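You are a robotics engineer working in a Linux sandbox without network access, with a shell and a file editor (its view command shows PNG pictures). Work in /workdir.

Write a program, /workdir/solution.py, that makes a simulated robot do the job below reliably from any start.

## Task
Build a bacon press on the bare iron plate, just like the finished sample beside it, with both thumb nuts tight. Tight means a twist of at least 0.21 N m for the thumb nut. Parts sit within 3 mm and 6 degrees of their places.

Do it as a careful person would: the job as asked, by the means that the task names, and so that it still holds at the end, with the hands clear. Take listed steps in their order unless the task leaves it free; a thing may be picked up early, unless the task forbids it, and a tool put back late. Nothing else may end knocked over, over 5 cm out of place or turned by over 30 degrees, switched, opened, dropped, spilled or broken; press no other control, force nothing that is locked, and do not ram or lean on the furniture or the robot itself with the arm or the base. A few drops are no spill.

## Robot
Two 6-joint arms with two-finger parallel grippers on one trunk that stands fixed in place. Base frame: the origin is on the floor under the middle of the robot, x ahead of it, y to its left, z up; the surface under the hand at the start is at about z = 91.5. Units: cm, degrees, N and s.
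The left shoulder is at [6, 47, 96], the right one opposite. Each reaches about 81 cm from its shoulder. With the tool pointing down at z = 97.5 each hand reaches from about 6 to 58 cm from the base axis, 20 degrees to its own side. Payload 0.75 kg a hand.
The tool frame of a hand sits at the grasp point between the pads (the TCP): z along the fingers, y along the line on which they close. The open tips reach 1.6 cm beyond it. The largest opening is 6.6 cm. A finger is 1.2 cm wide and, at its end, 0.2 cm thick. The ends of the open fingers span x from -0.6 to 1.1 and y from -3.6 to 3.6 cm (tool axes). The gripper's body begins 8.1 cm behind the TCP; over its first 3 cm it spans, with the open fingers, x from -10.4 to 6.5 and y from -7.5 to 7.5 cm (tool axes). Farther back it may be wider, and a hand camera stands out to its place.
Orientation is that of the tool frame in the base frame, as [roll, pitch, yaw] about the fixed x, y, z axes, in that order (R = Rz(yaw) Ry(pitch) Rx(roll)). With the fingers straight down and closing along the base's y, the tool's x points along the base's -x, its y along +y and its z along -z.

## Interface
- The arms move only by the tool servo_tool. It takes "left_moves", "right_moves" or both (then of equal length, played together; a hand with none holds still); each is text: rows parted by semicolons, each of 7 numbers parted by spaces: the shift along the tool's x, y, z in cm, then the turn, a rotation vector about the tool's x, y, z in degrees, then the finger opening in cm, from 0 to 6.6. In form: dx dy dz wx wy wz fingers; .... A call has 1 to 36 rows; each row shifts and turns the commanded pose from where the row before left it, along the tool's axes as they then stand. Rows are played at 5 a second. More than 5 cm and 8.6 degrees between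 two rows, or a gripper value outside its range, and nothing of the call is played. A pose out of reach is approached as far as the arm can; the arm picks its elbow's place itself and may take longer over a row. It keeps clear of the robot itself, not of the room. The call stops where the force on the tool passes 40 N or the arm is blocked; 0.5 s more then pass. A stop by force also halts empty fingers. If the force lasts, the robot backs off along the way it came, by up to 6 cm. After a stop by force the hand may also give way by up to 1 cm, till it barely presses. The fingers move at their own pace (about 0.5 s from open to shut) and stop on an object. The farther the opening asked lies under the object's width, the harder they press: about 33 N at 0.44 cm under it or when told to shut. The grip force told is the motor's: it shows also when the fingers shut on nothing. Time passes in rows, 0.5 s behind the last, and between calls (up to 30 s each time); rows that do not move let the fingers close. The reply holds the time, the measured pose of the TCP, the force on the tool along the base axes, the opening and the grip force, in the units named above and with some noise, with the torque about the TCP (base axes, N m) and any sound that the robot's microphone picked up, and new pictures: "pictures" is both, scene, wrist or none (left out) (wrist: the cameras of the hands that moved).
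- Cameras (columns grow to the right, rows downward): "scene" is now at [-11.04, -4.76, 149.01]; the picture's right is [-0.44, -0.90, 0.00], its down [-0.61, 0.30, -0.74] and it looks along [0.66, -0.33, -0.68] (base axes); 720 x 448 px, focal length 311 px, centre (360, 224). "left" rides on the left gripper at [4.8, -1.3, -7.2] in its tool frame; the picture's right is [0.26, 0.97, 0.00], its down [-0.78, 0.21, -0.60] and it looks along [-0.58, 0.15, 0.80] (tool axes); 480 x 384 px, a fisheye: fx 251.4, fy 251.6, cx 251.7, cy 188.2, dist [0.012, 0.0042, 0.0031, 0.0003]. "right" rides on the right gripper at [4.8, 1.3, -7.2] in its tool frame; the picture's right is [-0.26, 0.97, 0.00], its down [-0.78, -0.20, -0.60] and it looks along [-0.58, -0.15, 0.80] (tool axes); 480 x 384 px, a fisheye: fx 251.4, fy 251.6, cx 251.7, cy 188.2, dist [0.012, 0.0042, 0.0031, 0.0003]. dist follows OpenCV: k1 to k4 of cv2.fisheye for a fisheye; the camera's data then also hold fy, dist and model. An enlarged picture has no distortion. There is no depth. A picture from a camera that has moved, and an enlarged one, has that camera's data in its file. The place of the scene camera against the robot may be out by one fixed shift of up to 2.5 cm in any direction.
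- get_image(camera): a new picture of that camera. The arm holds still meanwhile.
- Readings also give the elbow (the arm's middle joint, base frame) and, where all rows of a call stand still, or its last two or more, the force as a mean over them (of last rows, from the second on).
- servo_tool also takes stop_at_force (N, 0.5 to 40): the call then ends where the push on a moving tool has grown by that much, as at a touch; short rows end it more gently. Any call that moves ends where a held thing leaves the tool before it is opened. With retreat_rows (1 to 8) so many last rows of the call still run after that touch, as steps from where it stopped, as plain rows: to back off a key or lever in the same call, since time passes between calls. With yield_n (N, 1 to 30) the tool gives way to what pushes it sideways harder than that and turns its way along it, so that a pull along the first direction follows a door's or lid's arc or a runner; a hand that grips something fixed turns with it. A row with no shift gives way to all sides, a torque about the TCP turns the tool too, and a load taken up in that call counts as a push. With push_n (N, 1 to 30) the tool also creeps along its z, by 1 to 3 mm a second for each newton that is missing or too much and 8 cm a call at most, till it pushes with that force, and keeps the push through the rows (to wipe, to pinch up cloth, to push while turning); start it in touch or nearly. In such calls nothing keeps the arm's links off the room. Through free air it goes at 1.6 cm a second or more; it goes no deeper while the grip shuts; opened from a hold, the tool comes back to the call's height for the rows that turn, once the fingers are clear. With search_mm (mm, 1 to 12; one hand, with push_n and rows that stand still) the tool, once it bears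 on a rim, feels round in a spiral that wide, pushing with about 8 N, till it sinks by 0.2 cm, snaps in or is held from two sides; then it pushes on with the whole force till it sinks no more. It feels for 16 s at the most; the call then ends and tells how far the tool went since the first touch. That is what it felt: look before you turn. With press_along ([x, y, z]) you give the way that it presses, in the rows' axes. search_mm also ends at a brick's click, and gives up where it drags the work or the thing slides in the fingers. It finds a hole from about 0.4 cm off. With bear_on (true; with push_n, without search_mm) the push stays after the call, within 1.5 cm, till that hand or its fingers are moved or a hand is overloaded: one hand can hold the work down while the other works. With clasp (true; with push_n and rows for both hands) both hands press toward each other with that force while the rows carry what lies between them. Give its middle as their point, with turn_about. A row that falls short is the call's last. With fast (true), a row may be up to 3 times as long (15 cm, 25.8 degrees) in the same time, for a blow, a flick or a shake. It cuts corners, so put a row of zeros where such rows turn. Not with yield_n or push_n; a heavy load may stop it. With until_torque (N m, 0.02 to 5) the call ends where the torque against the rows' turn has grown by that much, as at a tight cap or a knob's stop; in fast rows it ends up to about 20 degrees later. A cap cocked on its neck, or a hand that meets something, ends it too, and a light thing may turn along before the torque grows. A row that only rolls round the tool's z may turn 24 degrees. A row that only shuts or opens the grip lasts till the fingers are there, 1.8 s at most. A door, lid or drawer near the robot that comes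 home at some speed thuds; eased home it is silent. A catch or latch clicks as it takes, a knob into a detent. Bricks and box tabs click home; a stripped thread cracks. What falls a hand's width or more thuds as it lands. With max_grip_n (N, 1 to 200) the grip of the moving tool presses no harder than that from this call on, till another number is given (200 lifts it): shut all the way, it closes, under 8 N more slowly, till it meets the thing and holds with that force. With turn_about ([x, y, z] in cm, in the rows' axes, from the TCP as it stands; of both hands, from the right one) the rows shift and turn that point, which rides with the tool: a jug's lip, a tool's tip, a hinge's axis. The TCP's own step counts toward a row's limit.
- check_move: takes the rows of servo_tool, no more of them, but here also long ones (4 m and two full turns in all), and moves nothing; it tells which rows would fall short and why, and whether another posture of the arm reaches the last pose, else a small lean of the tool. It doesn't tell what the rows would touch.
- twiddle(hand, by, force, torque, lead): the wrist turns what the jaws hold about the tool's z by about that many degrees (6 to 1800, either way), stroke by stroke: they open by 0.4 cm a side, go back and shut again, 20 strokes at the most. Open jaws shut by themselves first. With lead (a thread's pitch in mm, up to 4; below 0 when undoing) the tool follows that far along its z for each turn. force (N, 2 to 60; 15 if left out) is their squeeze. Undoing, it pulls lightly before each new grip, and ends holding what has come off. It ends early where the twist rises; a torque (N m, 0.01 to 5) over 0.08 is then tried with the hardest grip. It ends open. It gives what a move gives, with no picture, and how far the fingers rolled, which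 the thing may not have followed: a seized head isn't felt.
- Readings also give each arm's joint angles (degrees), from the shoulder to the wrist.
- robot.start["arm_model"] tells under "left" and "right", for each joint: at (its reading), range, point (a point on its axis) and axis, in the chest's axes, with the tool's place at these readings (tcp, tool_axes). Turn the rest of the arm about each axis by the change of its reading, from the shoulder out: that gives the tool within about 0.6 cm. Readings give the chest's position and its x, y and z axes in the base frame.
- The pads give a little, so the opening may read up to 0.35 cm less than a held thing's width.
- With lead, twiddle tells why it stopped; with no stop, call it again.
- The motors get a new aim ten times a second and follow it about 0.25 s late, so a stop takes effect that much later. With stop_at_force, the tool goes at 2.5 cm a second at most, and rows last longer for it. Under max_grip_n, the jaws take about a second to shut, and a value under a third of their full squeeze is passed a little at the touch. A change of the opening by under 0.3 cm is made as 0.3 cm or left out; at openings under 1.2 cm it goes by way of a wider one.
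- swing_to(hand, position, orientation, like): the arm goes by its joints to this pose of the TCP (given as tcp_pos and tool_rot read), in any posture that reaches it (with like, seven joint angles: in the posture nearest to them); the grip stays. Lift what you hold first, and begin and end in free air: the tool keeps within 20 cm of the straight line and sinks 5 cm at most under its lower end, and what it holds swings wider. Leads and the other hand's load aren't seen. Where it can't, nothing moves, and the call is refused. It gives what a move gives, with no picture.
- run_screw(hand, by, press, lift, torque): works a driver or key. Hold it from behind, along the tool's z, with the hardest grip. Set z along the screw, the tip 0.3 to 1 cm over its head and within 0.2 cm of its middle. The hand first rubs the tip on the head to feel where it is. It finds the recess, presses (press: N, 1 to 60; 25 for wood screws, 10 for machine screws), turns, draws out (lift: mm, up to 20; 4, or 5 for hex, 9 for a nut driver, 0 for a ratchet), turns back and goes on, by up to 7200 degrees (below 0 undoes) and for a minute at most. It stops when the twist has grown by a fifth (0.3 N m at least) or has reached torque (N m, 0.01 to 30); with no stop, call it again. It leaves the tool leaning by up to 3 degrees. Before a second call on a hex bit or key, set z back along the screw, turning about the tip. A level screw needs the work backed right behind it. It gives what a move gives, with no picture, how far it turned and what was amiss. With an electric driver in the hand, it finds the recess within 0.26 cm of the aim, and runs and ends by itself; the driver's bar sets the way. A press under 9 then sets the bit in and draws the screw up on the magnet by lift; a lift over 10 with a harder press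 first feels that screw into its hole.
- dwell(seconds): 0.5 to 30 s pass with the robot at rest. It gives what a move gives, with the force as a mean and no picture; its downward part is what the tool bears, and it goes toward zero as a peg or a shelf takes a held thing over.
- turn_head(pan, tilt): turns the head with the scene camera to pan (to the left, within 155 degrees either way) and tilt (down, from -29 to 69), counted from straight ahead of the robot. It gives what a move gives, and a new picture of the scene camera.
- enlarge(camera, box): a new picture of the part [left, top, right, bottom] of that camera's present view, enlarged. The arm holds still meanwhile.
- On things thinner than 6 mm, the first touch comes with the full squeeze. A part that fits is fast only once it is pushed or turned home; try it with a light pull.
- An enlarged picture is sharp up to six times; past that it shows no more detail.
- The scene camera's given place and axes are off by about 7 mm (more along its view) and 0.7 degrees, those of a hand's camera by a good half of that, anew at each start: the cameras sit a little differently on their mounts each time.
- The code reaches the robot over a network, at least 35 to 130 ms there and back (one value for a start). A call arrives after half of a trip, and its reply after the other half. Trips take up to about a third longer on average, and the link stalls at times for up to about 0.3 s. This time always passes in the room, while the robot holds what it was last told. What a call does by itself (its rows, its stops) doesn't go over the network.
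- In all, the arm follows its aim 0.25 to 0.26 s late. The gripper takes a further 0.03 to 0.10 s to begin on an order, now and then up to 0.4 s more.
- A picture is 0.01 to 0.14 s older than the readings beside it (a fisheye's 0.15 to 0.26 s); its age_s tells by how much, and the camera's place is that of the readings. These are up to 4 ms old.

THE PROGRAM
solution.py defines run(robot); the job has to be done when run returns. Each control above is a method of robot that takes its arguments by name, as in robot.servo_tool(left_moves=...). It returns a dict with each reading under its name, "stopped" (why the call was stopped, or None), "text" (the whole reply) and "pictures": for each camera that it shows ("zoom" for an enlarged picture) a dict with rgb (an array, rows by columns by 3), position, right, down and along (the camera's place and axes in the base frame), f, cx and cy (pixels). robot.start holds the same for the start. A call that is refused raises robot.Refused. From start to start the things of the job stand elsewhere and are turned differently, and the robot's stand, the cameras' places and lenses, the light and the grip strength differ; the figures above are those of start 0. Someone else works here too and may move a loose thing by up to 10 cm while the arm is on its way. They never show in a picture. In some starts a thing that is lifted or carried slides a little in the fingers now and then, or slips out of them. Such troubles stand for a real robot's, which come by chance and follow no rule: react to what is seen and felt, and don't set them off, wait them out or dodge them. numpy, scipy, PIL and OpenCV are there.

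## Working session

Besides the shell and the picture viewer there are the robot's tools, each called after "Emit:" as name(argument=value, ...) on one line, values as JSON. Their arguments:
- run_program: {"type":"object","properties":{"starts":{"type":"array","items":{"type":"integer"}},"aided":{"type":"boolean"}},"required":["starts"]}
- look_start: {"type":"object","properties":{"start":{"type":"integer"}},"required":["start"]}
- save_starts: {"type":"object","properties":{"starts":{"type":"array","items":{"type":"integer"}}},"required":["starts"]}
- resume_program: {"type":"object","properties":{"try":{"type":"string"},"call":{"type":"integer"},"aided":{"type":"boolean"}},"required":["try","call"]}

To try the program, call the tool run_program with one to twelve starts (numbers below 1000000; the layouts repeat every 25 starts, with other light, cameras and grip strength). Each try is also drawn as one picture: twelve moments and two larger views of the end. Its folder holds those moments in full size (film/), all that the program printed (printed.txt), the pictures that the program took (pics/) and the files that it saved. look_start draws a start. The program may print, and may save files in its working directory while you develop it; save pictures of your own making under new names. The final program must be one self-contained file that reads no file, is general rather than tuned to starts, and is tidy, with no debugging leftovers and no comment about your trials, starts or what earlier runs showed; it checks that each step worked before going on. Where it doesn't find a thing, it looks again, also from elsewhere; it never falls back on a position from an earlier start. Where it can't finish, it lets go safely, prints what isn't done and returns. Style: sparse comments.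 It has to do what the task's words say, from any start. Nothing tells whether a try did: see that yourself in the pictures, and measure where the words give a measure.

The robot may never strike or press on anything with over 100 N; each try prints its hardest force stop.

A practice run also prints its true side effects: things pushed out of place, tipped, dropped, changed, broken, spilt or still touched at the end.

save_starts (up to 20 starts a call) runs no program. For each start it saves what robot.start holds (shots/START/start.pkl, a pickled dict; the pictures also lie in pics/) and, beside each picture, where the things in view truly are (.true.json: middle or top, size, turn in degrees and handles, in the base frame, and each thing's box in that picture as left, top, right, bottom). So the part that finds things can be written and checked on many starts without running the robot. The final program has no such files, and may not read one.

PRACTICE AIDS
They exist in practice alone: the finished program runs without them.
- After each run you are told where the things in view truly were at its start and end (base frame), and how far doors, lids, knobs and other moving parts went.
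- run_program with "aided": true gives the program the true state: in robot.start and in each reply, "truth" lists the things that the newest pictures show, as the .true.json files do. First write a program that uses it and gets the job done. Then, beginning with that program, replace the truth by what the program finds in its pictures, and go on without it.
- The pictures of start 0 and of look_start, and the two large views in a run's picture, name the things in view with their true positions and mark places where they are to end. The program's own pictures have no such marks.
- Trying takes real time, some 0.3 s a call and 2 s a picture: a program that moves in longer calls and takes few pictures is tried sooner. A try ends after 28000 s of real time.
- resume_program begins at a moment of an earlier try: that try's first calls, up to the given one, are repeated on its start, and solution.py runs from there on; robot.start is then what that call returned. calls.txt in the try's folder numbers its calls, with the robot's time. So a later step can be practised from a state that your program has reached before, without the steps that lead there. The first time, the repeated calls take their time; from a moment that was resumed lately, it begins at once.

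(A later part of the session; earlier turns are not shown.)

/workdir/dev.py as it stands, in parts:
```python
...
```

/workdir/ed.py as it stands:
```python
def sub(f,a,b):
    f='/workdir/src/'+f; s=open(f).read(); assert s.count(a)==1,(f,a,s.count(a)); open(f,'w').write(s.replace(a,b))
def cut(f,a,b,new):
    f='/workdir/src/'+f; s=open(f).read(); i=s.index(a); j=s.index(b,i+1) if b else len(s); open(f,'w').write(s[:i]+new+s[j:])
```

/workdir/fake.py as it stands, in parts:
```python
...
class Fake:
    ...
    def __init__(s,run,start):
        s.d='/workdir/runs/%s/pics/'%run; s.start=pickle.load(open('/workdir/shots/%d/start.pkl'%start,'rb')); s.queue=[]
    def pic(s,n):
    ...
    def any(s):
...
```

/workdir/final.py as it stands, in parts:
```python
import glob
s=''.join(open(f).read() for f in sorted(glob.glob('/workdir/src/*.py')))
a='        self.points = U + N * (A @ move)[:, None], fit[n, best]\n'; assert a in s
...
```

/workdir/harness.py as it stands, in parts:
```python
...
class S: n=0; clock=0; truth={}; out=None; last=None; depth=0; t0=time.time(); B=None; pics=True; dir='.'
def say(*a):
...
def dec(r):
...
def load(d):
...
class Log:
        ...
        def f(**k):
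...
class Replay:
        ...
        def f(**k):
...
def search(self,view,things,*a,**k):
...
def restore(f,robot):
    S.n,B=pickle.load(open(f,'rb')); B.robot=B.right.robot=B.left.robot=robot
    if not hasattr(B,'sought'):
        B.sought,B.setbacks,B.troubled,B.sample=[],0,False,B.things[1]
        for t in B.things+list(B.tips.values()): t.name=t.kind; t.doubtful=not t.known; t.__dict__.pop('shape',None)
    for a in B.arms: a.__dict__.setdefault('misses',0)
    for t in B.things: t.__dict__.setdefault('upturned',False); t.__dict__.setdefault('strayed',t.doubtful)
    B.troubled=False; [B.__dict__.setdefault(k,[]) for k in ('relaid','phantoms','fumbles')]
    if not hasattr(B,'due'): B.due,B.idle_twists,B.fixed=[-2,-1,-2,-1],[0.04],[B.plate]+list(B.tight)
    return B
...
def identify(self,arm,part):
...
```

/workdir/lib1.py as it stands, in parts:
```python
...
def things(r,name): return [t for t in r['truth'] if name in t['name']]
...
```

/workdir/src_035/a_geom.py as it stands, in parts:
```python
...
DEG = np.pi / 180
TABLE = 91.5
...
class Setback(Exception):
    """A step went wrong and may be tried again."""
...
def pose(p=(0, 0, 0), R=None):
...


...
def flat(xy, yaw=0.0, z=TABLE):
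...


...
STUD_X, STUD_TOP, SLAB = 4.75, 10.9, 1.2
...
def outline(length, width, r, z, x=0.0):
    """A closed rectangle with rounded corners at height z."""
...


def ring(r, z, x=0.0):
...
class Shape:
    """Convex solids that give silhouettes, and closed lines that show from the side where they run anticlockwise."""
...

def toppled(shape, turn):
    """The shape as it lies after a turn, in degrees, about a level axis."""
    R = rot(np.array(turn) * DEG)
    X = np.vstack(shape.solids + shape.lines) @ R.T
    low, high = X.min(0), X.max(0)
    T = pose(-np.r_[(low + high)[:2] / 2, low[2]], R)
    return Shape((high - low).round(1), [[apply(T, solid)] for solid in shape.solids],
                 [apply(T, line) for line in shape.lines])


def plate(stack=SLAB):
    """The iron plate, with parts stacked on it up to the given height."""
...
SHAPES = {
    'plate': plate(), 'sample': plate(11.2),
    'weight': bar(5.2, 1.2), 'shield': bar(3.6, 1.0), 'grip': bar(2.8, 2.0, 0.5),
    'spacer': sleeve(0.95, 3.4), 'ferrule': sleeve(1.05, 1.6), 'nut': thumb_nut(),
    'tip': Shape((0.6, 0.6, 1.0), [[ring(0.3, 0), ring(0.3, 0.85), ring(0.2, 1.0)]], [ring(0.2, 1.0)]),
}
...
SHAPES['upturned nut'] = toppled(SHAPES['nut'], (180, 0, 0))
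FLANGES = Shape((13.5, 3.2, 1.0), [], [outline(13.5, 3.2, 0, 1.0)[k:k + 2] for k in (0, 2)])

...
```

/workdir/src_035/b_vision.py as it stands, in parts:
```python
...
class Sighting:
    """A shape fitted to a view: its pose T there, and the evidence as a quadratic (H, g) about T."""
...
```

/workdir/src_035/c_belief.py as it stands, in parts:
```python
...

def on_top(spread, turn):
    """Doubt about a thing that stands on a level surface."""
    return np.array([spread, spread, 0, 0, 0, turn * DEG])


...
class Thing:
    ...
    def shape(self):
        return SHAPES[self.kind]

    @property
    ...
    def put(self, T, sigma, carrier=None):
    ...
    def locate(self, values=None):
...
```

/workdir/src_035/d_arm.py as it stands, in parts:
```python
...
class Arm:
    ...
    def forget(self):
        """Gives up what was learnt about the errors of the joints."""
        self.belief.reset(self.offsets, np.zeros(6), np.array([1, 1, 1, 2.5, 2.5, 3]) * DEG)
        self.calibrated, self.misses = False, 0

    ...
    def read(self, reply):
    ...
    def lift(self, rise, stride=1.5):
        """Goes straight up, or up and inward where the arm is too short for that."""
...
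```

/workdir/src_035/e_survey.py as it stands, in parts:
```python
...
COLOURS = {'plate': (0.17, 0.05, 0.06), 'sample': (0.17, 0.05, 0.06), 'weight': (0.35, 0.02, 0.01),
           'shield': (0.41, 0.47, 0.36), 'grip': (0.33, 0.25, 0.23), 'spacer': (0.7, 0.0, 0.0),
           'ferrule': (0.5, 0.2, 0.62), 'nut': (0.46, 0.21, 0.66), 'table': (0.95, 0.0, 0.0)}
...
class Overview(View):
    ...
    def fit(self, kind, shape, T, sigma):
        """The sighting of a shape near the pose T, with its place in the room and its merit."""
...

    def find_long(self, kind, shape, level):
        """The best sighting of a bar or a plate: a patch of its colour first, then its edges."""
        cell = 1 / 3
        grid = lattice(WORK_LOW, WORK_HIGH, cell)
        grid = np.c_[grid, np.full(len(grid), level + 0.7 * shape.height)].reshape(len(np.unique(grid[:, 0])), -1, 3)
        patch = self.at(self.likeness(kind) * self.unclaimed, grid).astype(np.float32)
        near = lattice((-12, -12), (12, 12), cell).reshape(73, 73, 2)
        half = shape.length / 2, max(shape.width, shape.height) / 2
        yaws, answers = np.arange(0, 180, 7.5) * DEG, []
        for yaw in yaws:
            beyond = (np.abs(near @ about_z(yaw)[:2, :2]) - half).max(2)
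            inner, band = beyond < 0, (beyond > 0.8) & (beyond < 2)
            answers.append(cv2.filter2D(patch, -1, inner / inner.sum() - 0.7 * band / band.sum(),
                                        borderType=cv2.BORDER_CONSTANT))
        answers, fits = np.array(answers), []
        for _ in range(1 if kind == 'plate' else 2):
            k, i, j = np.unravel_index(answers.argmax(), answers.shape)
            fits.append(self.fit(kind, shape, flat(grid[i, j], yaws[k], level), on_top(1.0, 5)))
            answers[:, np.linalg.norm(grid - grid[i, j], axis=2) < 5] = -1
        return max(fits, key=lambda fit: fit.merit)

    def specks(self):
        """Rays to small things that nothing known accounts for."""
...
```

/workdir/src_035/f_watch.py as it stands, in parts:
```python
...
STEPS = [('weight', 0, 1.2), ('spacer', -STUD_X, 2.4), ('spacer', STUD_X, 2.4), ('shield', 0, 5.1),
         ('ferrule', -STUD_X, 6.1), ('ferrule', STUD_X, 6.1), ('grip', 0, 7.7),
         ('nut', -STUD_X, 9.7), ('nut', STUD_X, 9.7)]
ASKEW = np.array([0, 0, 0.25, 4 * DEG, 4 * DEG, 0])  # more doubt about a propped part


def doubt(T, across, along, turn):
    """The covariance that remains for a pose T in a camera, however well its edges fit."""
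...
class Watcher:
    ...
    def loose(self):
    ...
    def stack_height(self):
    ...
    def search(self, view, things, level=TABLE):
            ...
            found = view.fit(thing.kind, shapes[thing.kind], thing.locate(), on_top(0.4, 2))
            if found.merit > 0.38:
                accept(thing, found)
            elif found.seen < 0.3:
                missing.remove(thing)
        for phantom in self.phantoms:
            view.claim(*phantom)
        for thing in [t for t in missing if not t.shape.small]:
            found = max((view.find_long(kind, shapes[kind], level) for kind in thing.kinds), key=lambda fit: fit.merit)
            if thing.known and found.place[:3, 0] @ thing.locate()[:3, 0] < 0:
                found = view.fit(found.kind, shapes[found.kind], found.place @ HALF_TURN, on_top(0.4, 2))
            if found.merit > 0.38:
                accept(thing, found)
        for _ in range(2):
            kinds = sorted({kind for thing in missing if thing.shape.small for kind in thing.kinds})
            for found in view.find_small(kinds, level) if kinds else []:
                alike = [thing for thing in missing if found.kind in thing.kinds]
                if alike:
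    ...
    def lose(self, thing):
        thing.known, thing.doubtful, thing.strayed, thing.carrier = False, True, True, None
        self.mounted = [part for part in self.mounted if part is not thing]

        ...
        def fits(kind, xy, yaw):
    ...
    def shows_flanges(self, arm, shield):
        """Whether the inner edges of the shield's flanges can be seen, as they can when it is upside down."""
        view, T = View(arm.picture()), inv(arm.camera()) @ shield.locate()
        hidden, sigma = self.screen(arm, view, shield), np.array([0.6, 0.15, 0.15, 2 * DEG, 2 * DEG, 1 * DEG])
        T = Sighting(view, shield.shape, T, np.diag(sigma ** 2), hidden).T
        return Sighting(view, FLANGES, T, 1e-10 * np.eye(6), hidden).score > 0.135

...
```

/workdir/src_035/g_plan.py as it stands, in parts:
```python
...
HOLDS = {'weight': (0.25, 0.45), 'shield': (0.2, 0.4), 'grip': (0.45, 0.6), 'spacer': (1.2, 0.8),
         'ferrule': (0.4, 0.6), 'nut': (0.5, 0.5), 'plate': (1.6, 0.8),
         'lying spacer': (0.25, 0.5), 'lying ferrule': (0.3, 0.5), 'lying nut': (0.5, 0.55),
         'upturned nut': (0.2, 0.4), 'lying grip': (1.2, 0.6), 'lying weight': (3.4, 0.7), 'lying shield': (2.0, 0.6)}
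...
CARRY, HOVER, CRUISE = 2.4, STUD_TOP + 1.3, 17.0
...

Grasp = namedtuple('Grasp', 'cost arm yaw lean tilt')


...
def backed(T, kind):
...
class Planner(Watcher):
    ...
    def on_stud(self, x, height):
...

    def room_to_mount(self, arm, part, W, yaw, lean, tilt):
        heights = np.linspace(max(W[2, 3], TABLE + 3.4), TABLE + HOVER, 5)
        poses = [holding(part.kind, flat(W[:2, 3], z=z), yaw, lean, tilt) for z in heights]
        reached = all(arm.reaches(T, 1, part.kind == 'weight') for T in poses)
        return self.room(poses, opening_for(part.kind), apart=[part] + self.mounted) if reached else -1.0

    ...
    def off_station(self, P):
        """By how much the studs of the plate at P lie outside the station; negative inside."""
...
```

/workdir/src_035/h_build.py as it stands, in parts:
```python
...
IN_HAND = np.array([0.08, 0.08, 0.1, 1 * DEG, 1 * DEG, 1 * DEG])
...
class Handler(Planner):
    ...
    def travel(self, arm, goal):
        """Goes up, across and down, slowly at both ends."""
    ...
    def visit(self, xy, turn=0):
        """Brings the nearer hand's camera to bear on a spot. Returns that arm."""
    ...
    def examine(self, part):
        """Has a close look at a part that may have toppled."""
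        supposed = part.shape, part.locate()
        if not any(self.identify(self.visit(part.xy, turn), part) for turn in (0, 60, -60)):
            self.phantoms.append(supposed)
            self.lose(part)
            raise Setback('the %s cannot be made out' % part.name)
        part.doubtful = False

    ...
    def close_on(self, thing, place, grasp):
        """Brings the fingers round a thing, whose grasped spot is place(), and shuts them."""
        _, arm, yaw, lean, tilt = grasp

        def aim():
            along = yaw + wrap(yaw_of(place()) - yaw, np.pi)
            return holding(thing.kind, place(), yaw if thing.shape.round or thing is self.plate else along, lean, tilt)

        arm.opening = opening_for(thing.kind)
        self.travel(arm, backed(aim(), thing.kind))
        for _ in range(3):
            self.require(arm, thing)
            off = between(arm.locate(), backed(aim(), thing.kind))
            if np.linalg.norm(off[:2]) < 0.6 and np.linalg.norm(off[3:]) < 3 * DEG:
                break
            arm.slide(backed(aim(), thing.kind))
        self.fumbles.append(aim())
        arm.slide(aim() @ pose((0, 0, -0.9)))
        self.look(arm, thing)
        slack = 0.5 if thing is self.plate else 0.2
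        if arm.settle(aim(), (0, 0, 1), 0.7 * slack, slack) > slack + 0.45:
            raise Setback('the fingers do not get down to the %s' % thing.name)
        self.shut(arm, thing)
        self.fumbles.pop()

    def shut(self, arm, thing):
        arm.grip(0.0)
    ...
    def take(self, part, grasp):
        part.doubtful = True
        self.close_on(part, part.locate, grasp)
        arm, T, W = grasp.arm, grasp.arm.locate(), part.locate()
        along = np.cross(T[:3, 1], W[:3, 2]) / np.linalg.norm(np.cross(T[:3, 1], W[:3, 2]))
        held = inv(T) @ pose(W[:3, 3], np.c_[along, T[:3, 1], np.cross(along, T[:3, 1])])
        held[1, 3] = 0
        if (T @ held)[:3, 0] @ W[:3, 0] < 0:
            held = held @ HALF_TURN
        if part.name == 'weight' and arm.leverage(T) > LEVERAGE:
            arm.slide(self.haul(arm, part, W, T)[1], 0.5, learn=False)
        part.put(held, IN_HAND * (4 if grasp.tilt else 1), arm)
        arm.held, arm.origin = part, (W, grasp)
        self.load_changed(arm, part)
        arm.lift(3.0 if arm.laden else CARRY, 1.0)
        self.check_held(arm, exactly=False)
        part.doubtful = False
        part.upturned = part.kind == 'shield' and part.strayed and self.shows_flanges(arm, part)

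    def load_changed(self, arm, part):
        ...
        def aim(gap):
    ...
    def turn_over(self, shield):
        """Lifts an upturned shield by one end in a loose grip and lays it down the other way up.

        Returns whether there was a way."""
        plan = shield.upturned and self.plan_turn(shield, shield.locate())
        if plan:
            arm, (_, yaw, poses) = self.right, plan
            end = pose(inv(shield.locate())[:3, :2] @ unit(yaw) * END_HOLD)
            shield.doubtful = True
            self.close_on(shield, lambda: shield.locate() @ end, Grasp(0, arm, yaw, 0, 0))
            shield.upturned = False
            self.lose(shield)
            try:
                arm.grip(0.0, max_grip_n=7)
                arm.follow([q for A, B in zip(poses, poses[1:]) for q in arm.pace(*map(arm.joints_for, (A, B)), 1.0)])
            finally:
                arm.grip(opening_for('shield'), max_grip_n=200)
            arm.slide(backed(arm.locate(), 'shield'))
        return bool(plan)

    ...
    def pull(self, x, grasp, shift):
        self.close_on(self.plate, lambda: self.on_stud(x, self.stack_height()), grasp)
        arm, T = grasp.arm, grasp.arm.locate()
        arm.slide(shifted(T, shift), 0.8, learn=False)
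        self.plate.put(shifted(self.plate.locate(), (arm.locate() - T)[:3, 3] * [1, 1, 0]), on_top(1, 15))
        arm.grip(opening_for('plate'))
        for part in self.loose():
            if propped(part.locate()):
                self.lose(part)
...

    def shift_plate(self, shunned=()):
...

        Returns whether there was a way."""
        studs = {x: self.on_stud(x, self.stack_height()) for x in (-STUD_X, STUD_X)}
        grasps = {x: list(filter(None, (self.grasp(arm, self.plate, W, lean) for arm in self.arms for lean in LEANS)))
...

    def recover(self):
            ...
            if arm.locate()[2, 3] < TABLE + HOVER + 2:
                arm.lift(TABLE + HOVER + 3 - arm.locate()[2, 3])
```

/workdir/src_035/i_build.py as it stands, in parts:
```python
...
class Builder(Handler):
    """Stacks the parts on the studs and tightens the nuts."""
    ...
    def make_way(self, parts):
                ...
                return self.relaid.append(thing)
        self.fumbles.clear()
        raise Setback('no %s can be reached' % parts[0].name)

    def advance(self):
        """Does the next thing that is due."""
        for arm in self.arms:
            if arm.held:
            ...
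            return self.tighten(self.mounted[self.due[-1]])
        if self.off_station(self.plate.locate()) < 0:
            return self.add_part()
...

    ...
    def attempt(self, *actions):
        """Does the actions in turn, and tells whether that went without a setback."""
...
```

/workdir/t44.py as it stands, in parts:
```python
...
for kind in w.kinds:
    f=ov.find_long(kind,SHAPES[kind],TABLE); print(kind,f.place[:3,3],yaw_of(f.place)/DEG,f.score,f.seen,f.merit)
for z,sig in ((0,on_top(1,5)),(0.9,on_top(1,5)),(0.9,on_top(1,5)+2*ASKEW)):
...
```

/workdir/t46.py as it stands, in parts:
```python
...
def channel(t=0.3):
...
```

```bash
cd /workdir && grep -n "upturned\|ASKEW =\|FLANGES" src/*.py | cut -c1-150; cat > e8.py <<'E'
from ed import *
import glob,os
def sub1(a,b):
    fs=[f for f in glob.glob('/workdir/src/*.py') if a in open(f).read()]; assert len(fs)==1,(a,fs); sub(os.path.basename(fs[0]),a,b)
# the upturned shield has a shape of its own, chosen before the grasp
sub1('''def toppled(shape, turn):''','''def channel():
    """The shield as it lies upside down, with its flanges up."""
    flanges = [[outline(13.5, 0.2, 0, z) + [0, y, 0] for z in (0.3, 1.0)] for y in (-1.7, 1.7)]
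    web = [outline(13.5, 3.6, 0, z) for z in (0, 0.3)]
    return Shape((13.5, 3.6, 1.0), [web] + flanges, [ring(0.39, 0.3, x) for x in (-STUD_X, STUD_X)])


def toppled(shape, turn):''')
sub1('''FLANGES = Shape(''','''CHANNEL = channel()
FLANGES = Shape(''')
sub1('''        return SHAPES[self.kind]
''','''        return CHANNEL if self.upturned else SHAPES[self.kind]
''')
sub1('''        thing.known, thing.doubtful, thing.strayed, thing.carrier = False, True, True, None
''','''        thing.known, thing.upturned, thing.carrier = False, False, None
        thing.doubtful = thing.strayed = True
''')
sub1('''np.array([0.6, 0.15, 0.15, 2 * DEG, 2 * DEG, 1 * DEG])
        T = Sighting(view, shield.shape, T, np.diag(sigma ** 2), hidden).T
        return Sighting(view, FLANGES, T, 1e-10 * np.eye(6), hidden).score > 0.135''','''np.array([0.6, 0.3, 0.4, 2 * DEG, 2 * DEG, 2 * DEG])
        T = Sighting(view, SHAPES['shield'], T, np.diag(sigma ** 2), hidden).T
        return Sighting(view, FLANGES, T, 1e-10 * np.eye(6), hidden).score > 0.2''')
sub1('''        part.upturned = part.kind == 'shield' and part.strayed and self.shows_flanges(arm, part)
''','')
sub1('''        self.travel(arm, backed(aim(), thing.kind))
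''','''        self.travel(arm, backed(aim(), thing.kind))
        if thing.kind == 'shield' and thing.strayed and not thing.upturned:
            thing.upturned = self.shows_flanges(arm, thing)
''')
sub1('''            shield.upturned = False
''','')
# false finds
sub1('''        supposed = part.shape, part.locate()
        if not any(self.identify(self.visit(part.xy, turn), part) for turn in (0, 60, -60)):
            self.phantoms.append(supposed)
            self.lose(part)
            raise Setback''','''        supposed, part.upturned = (part.shape, part.locate()), False
        seen = any(self.identify(self.visit(part.xy, turn), part) for turn in (0, 60, -60))
        bars = [other for other in self.loose() if not (other is part or other.shape.small or part.shape.small)]
        if not seen or any(np.linalg.norm(other.xy - part.xy) < 2.5 for other in bars):
            self.phantoms.append(supposed)
            self.lose(part)
            raise Setback''')
sub1('''        self.fumbles.clear()
        raise Setback('no %s can be reached' ''' .rstrip(),'''        self.fumbles.clear()
        for part in parts:
            if part.strayed:
                self.phantoms.append((part.shape, part.locate()))
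                self.lose(part)
        raise Setback('no %s can be reached' '''.rstrip())
# bars that lean on something
sub1('''ASKEW = np.array([0, 0, 0.25, 4 * DEG, 4 * DEG, 0])  # more doubt about a propped part
''','')
sub1('''def on_top(spread, turn):''','''ASKEW = np.array([0, 0, 0.25, 4 * DEG, 4 * DEG, 0])  # more doubt about a propped part


def on_top(spread, turn):''')
sub1('''    def find_long(self, kind, shape, level):
        """The best sighting of a bar or a plate: a patch of its colour first, then its edges."""''','''    def find_long(self, kind, shape, level, fallen):
        """The best sighting of a bar or a plate: a patch of its colour first, then its edges.

        A bar that has fallen may also lean on something."""''')
sub1('''on_top(1.0, 5)))
            answers[''','''on_top(1.0, 5)))
            for yaw in yaws[k] + np.array([-12, 0, 12]) * DEG if fallen and kind in COLOURS else ():
                fits.append(self.fit(kind, shape, flat(grid[i, j], yaw, level + 0.8), on_top(1.0, 5) + 2 * ASKEW))
                fits[-1].merit -= 0.15
            answers[''')
sub1('''            found = max((view.find_long(kind, shapes[kind], level) for kind in thing.kinds), key=lambda fit: fit.merit)
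''','''            fits = [view.find_long(kind, shapes[kind], level, thing.strayed and not thing.known) for kind in thing.kinds]
            found = max(fits, key=lambda fit: fit.merit)
''')
# the station's edge, and the hold on a short stud
sub1('''        if self.off_station(self.plate.locate()) < 0:''','''        if self.off_station(self.plate.locate()) < (LEEWAY if self.mounted else 0):''')
sub1('''
Grasp = namedtuple''','''LEEWAY = 1.5  # how far beyond that the parts that are lighter than the weight can still be mounted

Grasp = namedtuple''')
sub1('''    def room_to_mount(''','''    def stud_hold(self, x):
        """Where a stud is taken to pull the plate: over the stack, but with enough of it between the fingers."""
        return self.on_stud(x, min(self.stack_height(), STUD_TOP - 0.9 - HOLDS['plate'][0]))

    def room_to_mount(''')
sub1('''lambda: self.on_stud(x, self.stack_height()), grasp)''','''partial(self.stud_hold, x), grasp)''')
sub1('''{x: self.on_stud(x, self.stack_height()) for''','''{x: self.stud_hold(x) for''')
# repeated failed grasps: measure the arm again
sub1('''        self.calibrated, self.misses = False, 0''','''        self.calibrated, self.misses, self.failures = False, 0, 0''')
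sub1('''        self.fumbles.append(aim())
''','''        self.fumbles.append(aim())
        arm.failures += 1
''')
sub1('''        self.fumbles.pop()
''','''        self.fumbles.pop()
        arm.failures = 0
''')
sub1('''                arm.lift(TABLE + HOVER + 3 - arm.locate()[2, 3])
''','''                arm.lift(TABLE + HOVER + 3 - arm.locate()[2, 3])
            if arm.failures > 2:
                arm.forget()
''')
E
python3 e8.py && sed -i "s/for a in B.arms: a.__dict__.setdefault('misses',0)/for a in B.arms: a.__dict__.setdefault('misses',0); a.__dict__.setdefault('failures',0)/" harness.py && sed -i "s/ov.find_long(kind,SHAPES\[kind\],TABLE)/ov.find_long(kind,SHAPES[kind],TABLE,True)/" t44.py && python3 t44.py 2>&1 | cut -c1-260 | grep -v " see " | tail -9; grep -n "solids\[0\]\|shape.solids" src/*.py
```

```text
src/a_geom.py:203:SHAPES['upturned nut'] = toppled(SHAPES['nut'], (180, 0, 0))
src/a_geom.py:204:FLANGES = Shape((13.5, 3.2, 1.0), [], [outline(13.5, 3.2, 0, 1.0)[k:k + 2] for k in (0, 2)])
src/c_belief.py:61:        self.belief, self.name, self.kind, self.upturned = belief, name, name, False
src/f_watch.py:9:ASKEW = np.array([0, 0, 0.25, 4 * DEG, 4 * DEG, 0])  # more doubt about a propped part
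src/f_watch.py:204:        return Sighting(view, FLANGES, T, 1e-10 * np.eye(6), hidden).score > 0.135
src/g_plan.py:9:         'upturned nut': (0.2, 0.4), 'lying grip': (1.2, 0.6), 'lying weight': (3.4, 0.7), 'lying shield': (2.0, 0.6)}
src/g_plan.py:12:            'lying nut': ('nut', 45, -30, 0), 'upturned nut': ('lying nut', 50, -38, 0),
src/g_plan.py:185:        if part.upturned:
src/g_plan.py:198:        best, tries = None, 200 if part.upturned or part.kind in RIGHTING else 25
src/h_build.py:151:        part.upturned = part.kind == 'shield' and part.strayed and self.shows_flanges(arm, part)
src/h_build.py:230:        """Lifts an upturned shield by one end in a loose grip and lays it down the other way up.
src/h_build.py:233:        plan = shield.upturned and self.plan_turn(shield, shield.locate())
src/h_build.py:239:            shield.upturned = False
src/i_build.py:195:        plan = cheapest(self.plan_mount(part, x, seat) for part in parts if part.kind == name and not part.upturned)
src/i_build.py:199:            if not part.upturned:
   0   0.0 look_around right -> True 0.7s
   0   0.0 survey 1.4s real 8 plate[ 40.  -22.5] sample[57.6 12.9] weight[ 33.2 -25.4] spacer[ 61.8 -11.4] spacer[ 52.4 -36.1] shield[35.  11.8] ferrule[ 45.6 -39. ] ferrule[ 53.1 -19.9] grip[ 58.8 -25.1] nut[ 40.4 -21.5] nut[35.9 -4.7]
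   0   0.0   offsets [ 1.48  0.13  0.17 -3.87 -0.78  3.63] [0. 0. 0. 0. 0. 0.] scene [-1.03  3.06 -0.01] plate 
weight [66.14  4.95 91.5 ] 93.76800934381829 0.3269562462809157 0.5375 0.3238682
lying weight [63.38  5.5  91.5 ] 89.00341312103542 0.16891443420197197 0.4875 0.069852896
[ 33.28 -25.65  91.5 ] 52.5276374893739 0.6941826152341151 0.19166666666666668 0.2956703731552712
[ 32.9 -25.4  92.4] 56.99999999999997 0.0 0.025 0.0
[ 32.9 -25.4  92.4] 56.99999999999997 0.0 0.004166666666666667 0.0
0.4757572 [-0.74 -0.    0.01] 0.49650377
src/a_geom.py:182:    X = np.vstack(shape.solids + shape.lines) @ R.T
src/a_geom.py:185:    return Shape((high - low).round(1), [[apply(T, solid)] for solid in shape.solids],
src/b_vision.py:72:    lines, eye = [silhouette(s, T) for s in shape.solids], inv(T)[:3, 3]
src/b_vision.py:73:    lines += [c for c in shape.lines if not shape.solids or np.cross(c[:-1], c[1:]).sum(0) @ (eye - c[0]) > 0]
src/e_survey.py:86:        face = self.cover([apply(found.T, shape.solids[0])], 0) & ~hidden
src/h_build.py:198:            X = apply(pose(R=R) @ self.belief.value[part], np.vstack(part.shape.solids + part.shape.lines))
```

```bash
cd /workdir; grep -l "shows_flanges.*True" runs/03*/dev.txt; for f in runs/03[34]*/dev.txt; do grep -n "DROP shield" $f | cut -c1-150 | sed "s|^|$f |"; done; awk '{printf "%s:%s:%s ", $1, $2, substr($4,1,1)}' runs/037_start155/calls.txt | tr ' ' '\n' | awk -F: '{ if ($3=="e") {n++} else { if (n>=4) printf "survey@%s(%ss) ", $1-n, $2; n=0 } }' | cut -c1-600; echo; sed -n 350,356p runs/037_start157/calls.txt; cat t40.py | head -30
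```

```text
runs/034_start117/dev.txt
runs/033_start100/dev.txt 451: 302 395.1  DROP shield [0.3  5.15 0.  ] 0 [([0.6, 5.5, 1.1], 21, 0)]
runs/033_start101/dev.txt 374: 286 392.1  DROP shield [ 2.61 -1.19  0.  ] -58 [([0.9, -4.6, 2.1], 166, -85)]
runs/033_start103/dev.txt 537: 408 569.1  DROP shield [-1.15  1.47  0.  ] 0 [([-1.3, 10.2, 1.3], 0, -2)]
runs/033_start105/dev.txt 650: 509 798.2  DROP shield [-2.94 -4.59  0.  ] 59 [([-2.9, -4.2, 2.3], 17, 44)]
runs/033_start107/dev.txt 482: 386 549.4  DROP shield [ 2.51 -1.33  0.  ] -30 [([-1.5, -7.2, 1.2], 171, -30)]
runs/033_start111/dev.txt 561: 384 508.4  DROP shield [2.38 3.78 0.  ] 0 [([3.0, 3.3, 2.3], 21, 0)]
runs/033_start113/dev.txt 492: 384 490.3  DROP shield [1.7  2.01 0.  ] -2 [([1.4, 8.0, 1.2], 169, -17)]
runs/033_start115/dev.txt 388: 309 394.4  DROP shield [-0.49 -0.56  0.  ] 0 [([-0.1, -6.4, 0.5], 180, 0)]
runs/033_start117/dev.txt 614: 474 659.8  DROP shield [-0.95  4.86  0.  ] 38 [([-8.7, 7.4, 0.5], 180, 17)]
runs/033_start122/dev.txt 502: 362 484.9  DROP shield [-2.07  1.75  0.  ] -13 [([-5.1, 8.0, 1.1], 21, -22)]
survey@4(16.4s) survey@18(40.6s) survey@38(65.3s) survey@58(95.3s) survey@78(123.6s) survey@92(153.5s) survey@106(185.9s) survey@132(227.8s) survey@154(268.5s) survey@246(378.4s) survey@286(425.2s) survey@321(471.1s) survey@344(507.5s) survey@413(585.6s) survey@446(624.6s) survey@466(653.9s) survey@515(706.7s) survey@590(790.7s) survey@603(807.3s) survey@616(824.9s) survey@629(843.5s) survey@642(861.0s) survey@655(877.5s) survey@668(893.7s) survey@681(910.5s) survey@694(927.7s) survey@708(946.7s) survey@721(964.0s) survey@734(980.1s) survey@747(996.8s) survey@760(1013.7s) survey@773(1030.5s) s

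350 487.5 s get_image
351 491.7 s servo_tool
352 492.7 s servo_tool
353 496.5 s servo_tool
354 496.5 s enlarge
355 496.6 s enlarge
356 496.6 s enlarge
from dev import *
D=pickle.load(open('sh1.pk','rb'))+pickle.load(open('sh2.pk','rb'))
def sides(w,z=1.0): o=outline(13.5,w,0,z); return [o[0:2],o[2:4]]
def ends(z): o=outline(13.5,3.3,0,z); return [o[1:3],o[3:5]]+[ring(0.39,z,x) for x in (-STUD_X,STUD_X)]
sh=lambda L: Shape((13.5,3.6,1),[],L)
for t in (0.15,0.2):
  R={}
  for s,n,tilt,held,rgb,p,T,mask,dist in D:
    v=View({**p,'rgb':rgb}); cov=np.diag((np.array([.6,.15,.15,2*DEG,2*DEG,1*DEG]))**2); h=lambda X,px:mask[px]
    a=Sighting(v,SHAPES['shield'],T,cov,h); f=Sighting(v,sh(sides(3.6)+sides(3.6-2*t)+ends(.3)),a.T,cov,h)
    g=[Sighting(v,sh(L),P,1e-10*np.eye(6),h).score for L,P in ((sides(3.6-2*t),f.T),(sides(3.6-2*t),a.T),(ends(.3),f.T),(ends(1.0),a.T))]
    R.setdefault(tilt>90,[]).append([f.score,f.score-a.score,g[0],g[1],g[2]-g[3]])
  for k in R: print(t,k,*np.percentile(R[k],[0,5,50,95,100],axis=0).T)
```

Emit:
save_starts(starts=[155])

```text
shots/155: start.pkl, pics/000_scene.true.json, pics/000_right.true.json, pics/000_left.true.json
```

```bash
cd /workdir && cat > t48.py <<'E'
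# flange score on every logged pre-grasp picture of the shield in the drop runs
from harness import *
import re,io,contextlib
for d in sys.argv[1:]:
    L=open(d+'/dev.txt').read().split('\n'); cks=sorted(int(f[2:6]) for f in os.listdir(d) if f.startswith('ck')); log={x[0]:x for x in load(d)}
    drop=[int(l[:4]) for l in L if 'DROP shield' in l]; drop=drop[0] if drop else 0
    for i,l in enumerate(L):
        m=re.search(r' (take|drag|turn_over) shield',l)
        if not m or int(l[:4])<drop: continue
        n=int(l[:4]); see=next((x for x in L[i:i+8] if ' see shield' in x),None)
        if not see: continue
        k=int(see[:4]); nxt=[c for c in cks if c<=n]
        if not nxt or log[k][1]!='get_image': continue
        S.out=open('/dev/null','w'); B=restore(d+'/ck%04d.pk'%nxt[-1],None); r=dec(log[k][3]); side=log[k][2]['camera']; arm=getattr(B,side)
        class R:
            def get_image(s,**k): return r
        arm.robot=R(); arm.width=r[side+'_gripper_width']; sh=next(t for t in B.things if t.name=='shield')
        if not sh.known or sh.kind!='shield': continue
        sh.upturned=False; B.shows_flanges(arm,sh); t=[t for t in r.get('truth',[]) if 'shield' in t['name']]
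        print(d[5:],k,m.group(1),'tilt',t and t[0]['tilt'],'score %.2f'%S.sighting.score)
E
time python3 t48.py runs/033_start{100,101,103,105,107,111,113,115,117,122} runs/034_start117 2>&1 | tail -60
cat > resume.py <<'E'
# practice only: picks an unlogged try up in the middle, with what the program knew there
from harness import *
CASES={ # clock: start, plate, mounted, lost, until
 271:(149,(39.6,-22.5,-103),0,'weight',1), 496:(157,(41.0,-23.0,-90),3,'shield',4), 785:(155,(40,-19.2,-89),7,None,8)}
def go(robot):
    now=robot.start; s,P,m,lost,until=CASES[min(CASES,key=lambda c:abs(c-now['clock']))]
    S.out=open('dev.txt','w'); robot=Log(robot); robot.start=pickle.load(open('/workdir/shots/%d/start.pkl'%s,'rb'))
    B=Builder(robot)
    for a in B.arms: a.read(now); a.order=a.q.copy(); a.opening=min(6.6,a.width)
    B.plate.put(flat(P[:2],P[2]*DEG),on_top(2,10))
    for t,(n,x,z) in zip(B.things[2:2+m],STEPS): t.put(pose((x,0,z)),IN_HAND,B.plate); B.mounted.append(t)
    for t in B.things:
        if t.name==lost: B.lose(t)
    if s==155: dev.LEEWAY=-2.0
    try:
        while len(B.mounted)<until and B.setbacks<8: B.attempt(B.go_home,B.survey,B.advance)
        B.attempt(B.empty_hands,B.go_home); print('mounted',len(B.mounted))
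    except Exception: say(traceback.format_exc()); print(traceback.format_exc()[-300:])
E
cat > solution.py <<'E'
import sys; sys.path.insert(0,'/workdir')
from resume import go
def run(robot): go(robot)
E
sed -n 586,591p runs/037_start155/calls.txt
```

```text
Traceback (most recent call last):
  File "/workdir/t48.py", line 17, in <module>
    arm.robot=R(); arm.width=r[side+'_gripper_width']; sh=next(t for t in B.things if t.name=='shield')
                             ~^^^^^^^^^^^^^^^^^^^^^^^
KeyError: 'right_gripper_width'
586 779.8 s servo_tool
587 779.9 s get_image
588 781.1 s servo_tool
589 785.5 s servo_tool
590 785.6 s enlarge
591 785.7 s enlarge
real	0m0.813s
user	0m0.748s
sys	0m0.206s
```

```bash
cd /workdir && sed -i "s/arm.width=r\[side+'_gripper_width'\]/arm.width=5.2/" t48.py && time python3 t48.py runs/033_start{100,101,103,105,107,111,113,115,117,122} runs/034_start117 2>&1 | tail -60
```

```text
033_start100 318 take tilt 21 score 0.02
033_start100 344 take tilt 0 score 0.01
033_start101 320 take tilt 166 score 0.23
033_start103 424 drag tilt 0 score 0.03
033_start103 450 take tilt 0 score 0.02
033_start105 539 take tilt 17 score 0.07
033_start107 448 drag tilt 171 score 0.33
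033_start107 474 take tilt 180 score 0.19
033_start107 629 take tilt 180 score 0.43
033_start107 780 take tilt 180 score 0.44
033_start107 937 take tilt [] score 0.45
033_start107 1093 take tilt 180 score 0.41
033_start111 414 take tilt 21 score 0.06
033_start113 400 drag tilt 169 score 0.26
033_start113 426 take tilt 180 score 0.42
033_start113 589 take tilt [] score 0.48
033_start115 354 take tilt 180 score 0.51
033_start117 505 take tilt 180 score 0.50
033_start117 722 take tilt 180 score 0.43
033_start117 947 take tilt 180 score 0.38
033_start122 432 drag tilt 21 score 0.02
033_start122 454 drag tilt 21 score 0.02
033_start122 475 drag tilt 21 score 0.03
033_start122 497 take tilt 0 score 0.05
034_start117 505 take tilt 180 score 0.50
034_start117 535 turn_over tilt [] score 0.37
034_start117 561 take tilt 0 score 0.03
real	0m7.074s
user	0m5.347s
sys	0m1.234s
```

Emit:
resume_program(try="037_start149", call=173, aided=true)

```text
start 149: the program ran to its end; ended at 455 s after 166 calls; force stops 0; side effects: none; picture: runs/040_start149/film.png
truly, at the start (base frame, cm): bacon press plate middle [46.5, -7.2, 96.9], turned -91.0 degrees; press weight middle [42.8, 12.4, 92.1], turned 92.0 degrees; copper heat shield middle [34.7, 11.4, 92.0], turned -100.0 degrees; walnut grip middle [58.1, -24.9, 92.5], turned -100.0 degrees; steel spacer middle [60.9, -11.4, 93.2], turned 135.0 degrees; brass ferrule middle [45.2, -38.8, 92.3], turned -178.0 degrees; steel spacer middle [37.8, -29.6, 93.2], turned -26.0 degrees; brass ferrule middle [52.5, -19.8, 92.3], turned -81.0 degrees; thumb nut middle [35.7, -5.0, 92.2], turned 76.0 degrees; thumb nut middle [40.1, -21.5, 92.2], turned -171.0 degrees
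truly, at the end (base frame, cm): bacon press plate middle [39.2, -22.6, 96.9], turned -101.0 degrees; press weight middle [39.2, -22.7, 93.3], turned 79.0 degrees; copper heat shield middle [34.7, 11.4, 92.0], turned -100.0 degrees; walnut grip middle [58.1, -24.9, 92.5], turned -100.0 degrees; steel spacer middle [60.9, -11.4, 93.2], turned 135.0 degrees; brass ferrule middle [45.2, -38.8, 92.3], turned -178.0 degrees; steel spacer middle [51.9, -35.9, 93.2], turned -41.0 degrees; brass ferrule middle [52.5, -19.8, 92.3], turned -81.0 degrees; thumb nut middle [35.7, -5.0, 92.2], turned 76.0 degrees; thumb nut middle [41.9, -45.7, 92.2], turned -169.0 degrees
mounted 1
```

Emit:
resume_program(try="037_start157", call=353, aided=true)

```text
start 157: the program ran to its end; ended at 598 s after 85 calls; force stops 0; side effects: none; picture: runs/041_start157/film.png
truly, at the start (base frame, cm): bacon press plate middle [52.5, 2.3, 96.9], turned -154.0 degrees; press weight middle [43.5, 19.5, 92.1], turned -76.0 degrees; copper heat shield middle [32.9, 27.1, 92.0], turned 79.0 degrees; walnut grip middle [46.4, -17.0, 92.5], turned -125.0 degrees; steel spacer middle [45.4, -26.8, 93.2], turned 40.0 degrees; brass ferrule middle [35.1, 2.7, 92.3], turned -128.0 degrees; steel spacer middle [31.9, -11.2, 93.2], turned 15.0 degrees; brass ferrule middle [35.9, -30.2, 92.3], turned 147.0 degrees; thumb nut middle [29.7, 17.0, 92.2], turned -5.0 degrees; thumb nut middle [38.7, -4.2, 92.2], turned 32.0 degrees; finished sample press middle [56.5, 22.5, 97.1], turned -90.0 degrees
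truly, at the end (base frame, cm): bacon press plate middle [38.8, -23.4, 96.9], turned -123.0 degrees; press weight middle [38.8, -23.3, 93.3], turned -123.0 degrees; copper heat shield middle [35.1, -17.1, 92.6], turned -123.0 degrees; walnut grip middle [53.0, -41.9, 92.5], turned -157.0 degrees; steel spacer middle [41.4, -19.5, 95.6], turned 49.0 degrees; brass ferrule middle [35.1, 2.7, 92.3], turned -128.0 degrees; steel spacer middle [36.2, -27.3, 95.6], turned -5.0 degrees; brass ferrule middle [41.0, -40.0, 92.3], turned 127.0 degrees; thumb nut middle [29.7, 17.0, 92.2], turned -5.0 degrees; thumb nut middle [41.1, -47.8, 92.2], turned -21.0 degrees; finished sample press middle [56.5, 22.5, 97.1], turned -90.0 degrees
Setback: there is no way to bring the plate within reach.
Setback: there is no way to bring the plate within reach.
Setback: there is no way to bring the plate within reach.
Setback: there is no way to bring the plate within reach.
Setback: there is no way to bring the plate within reach.
Setback: there is no way to bring the plate within reach.
mounted 3
```

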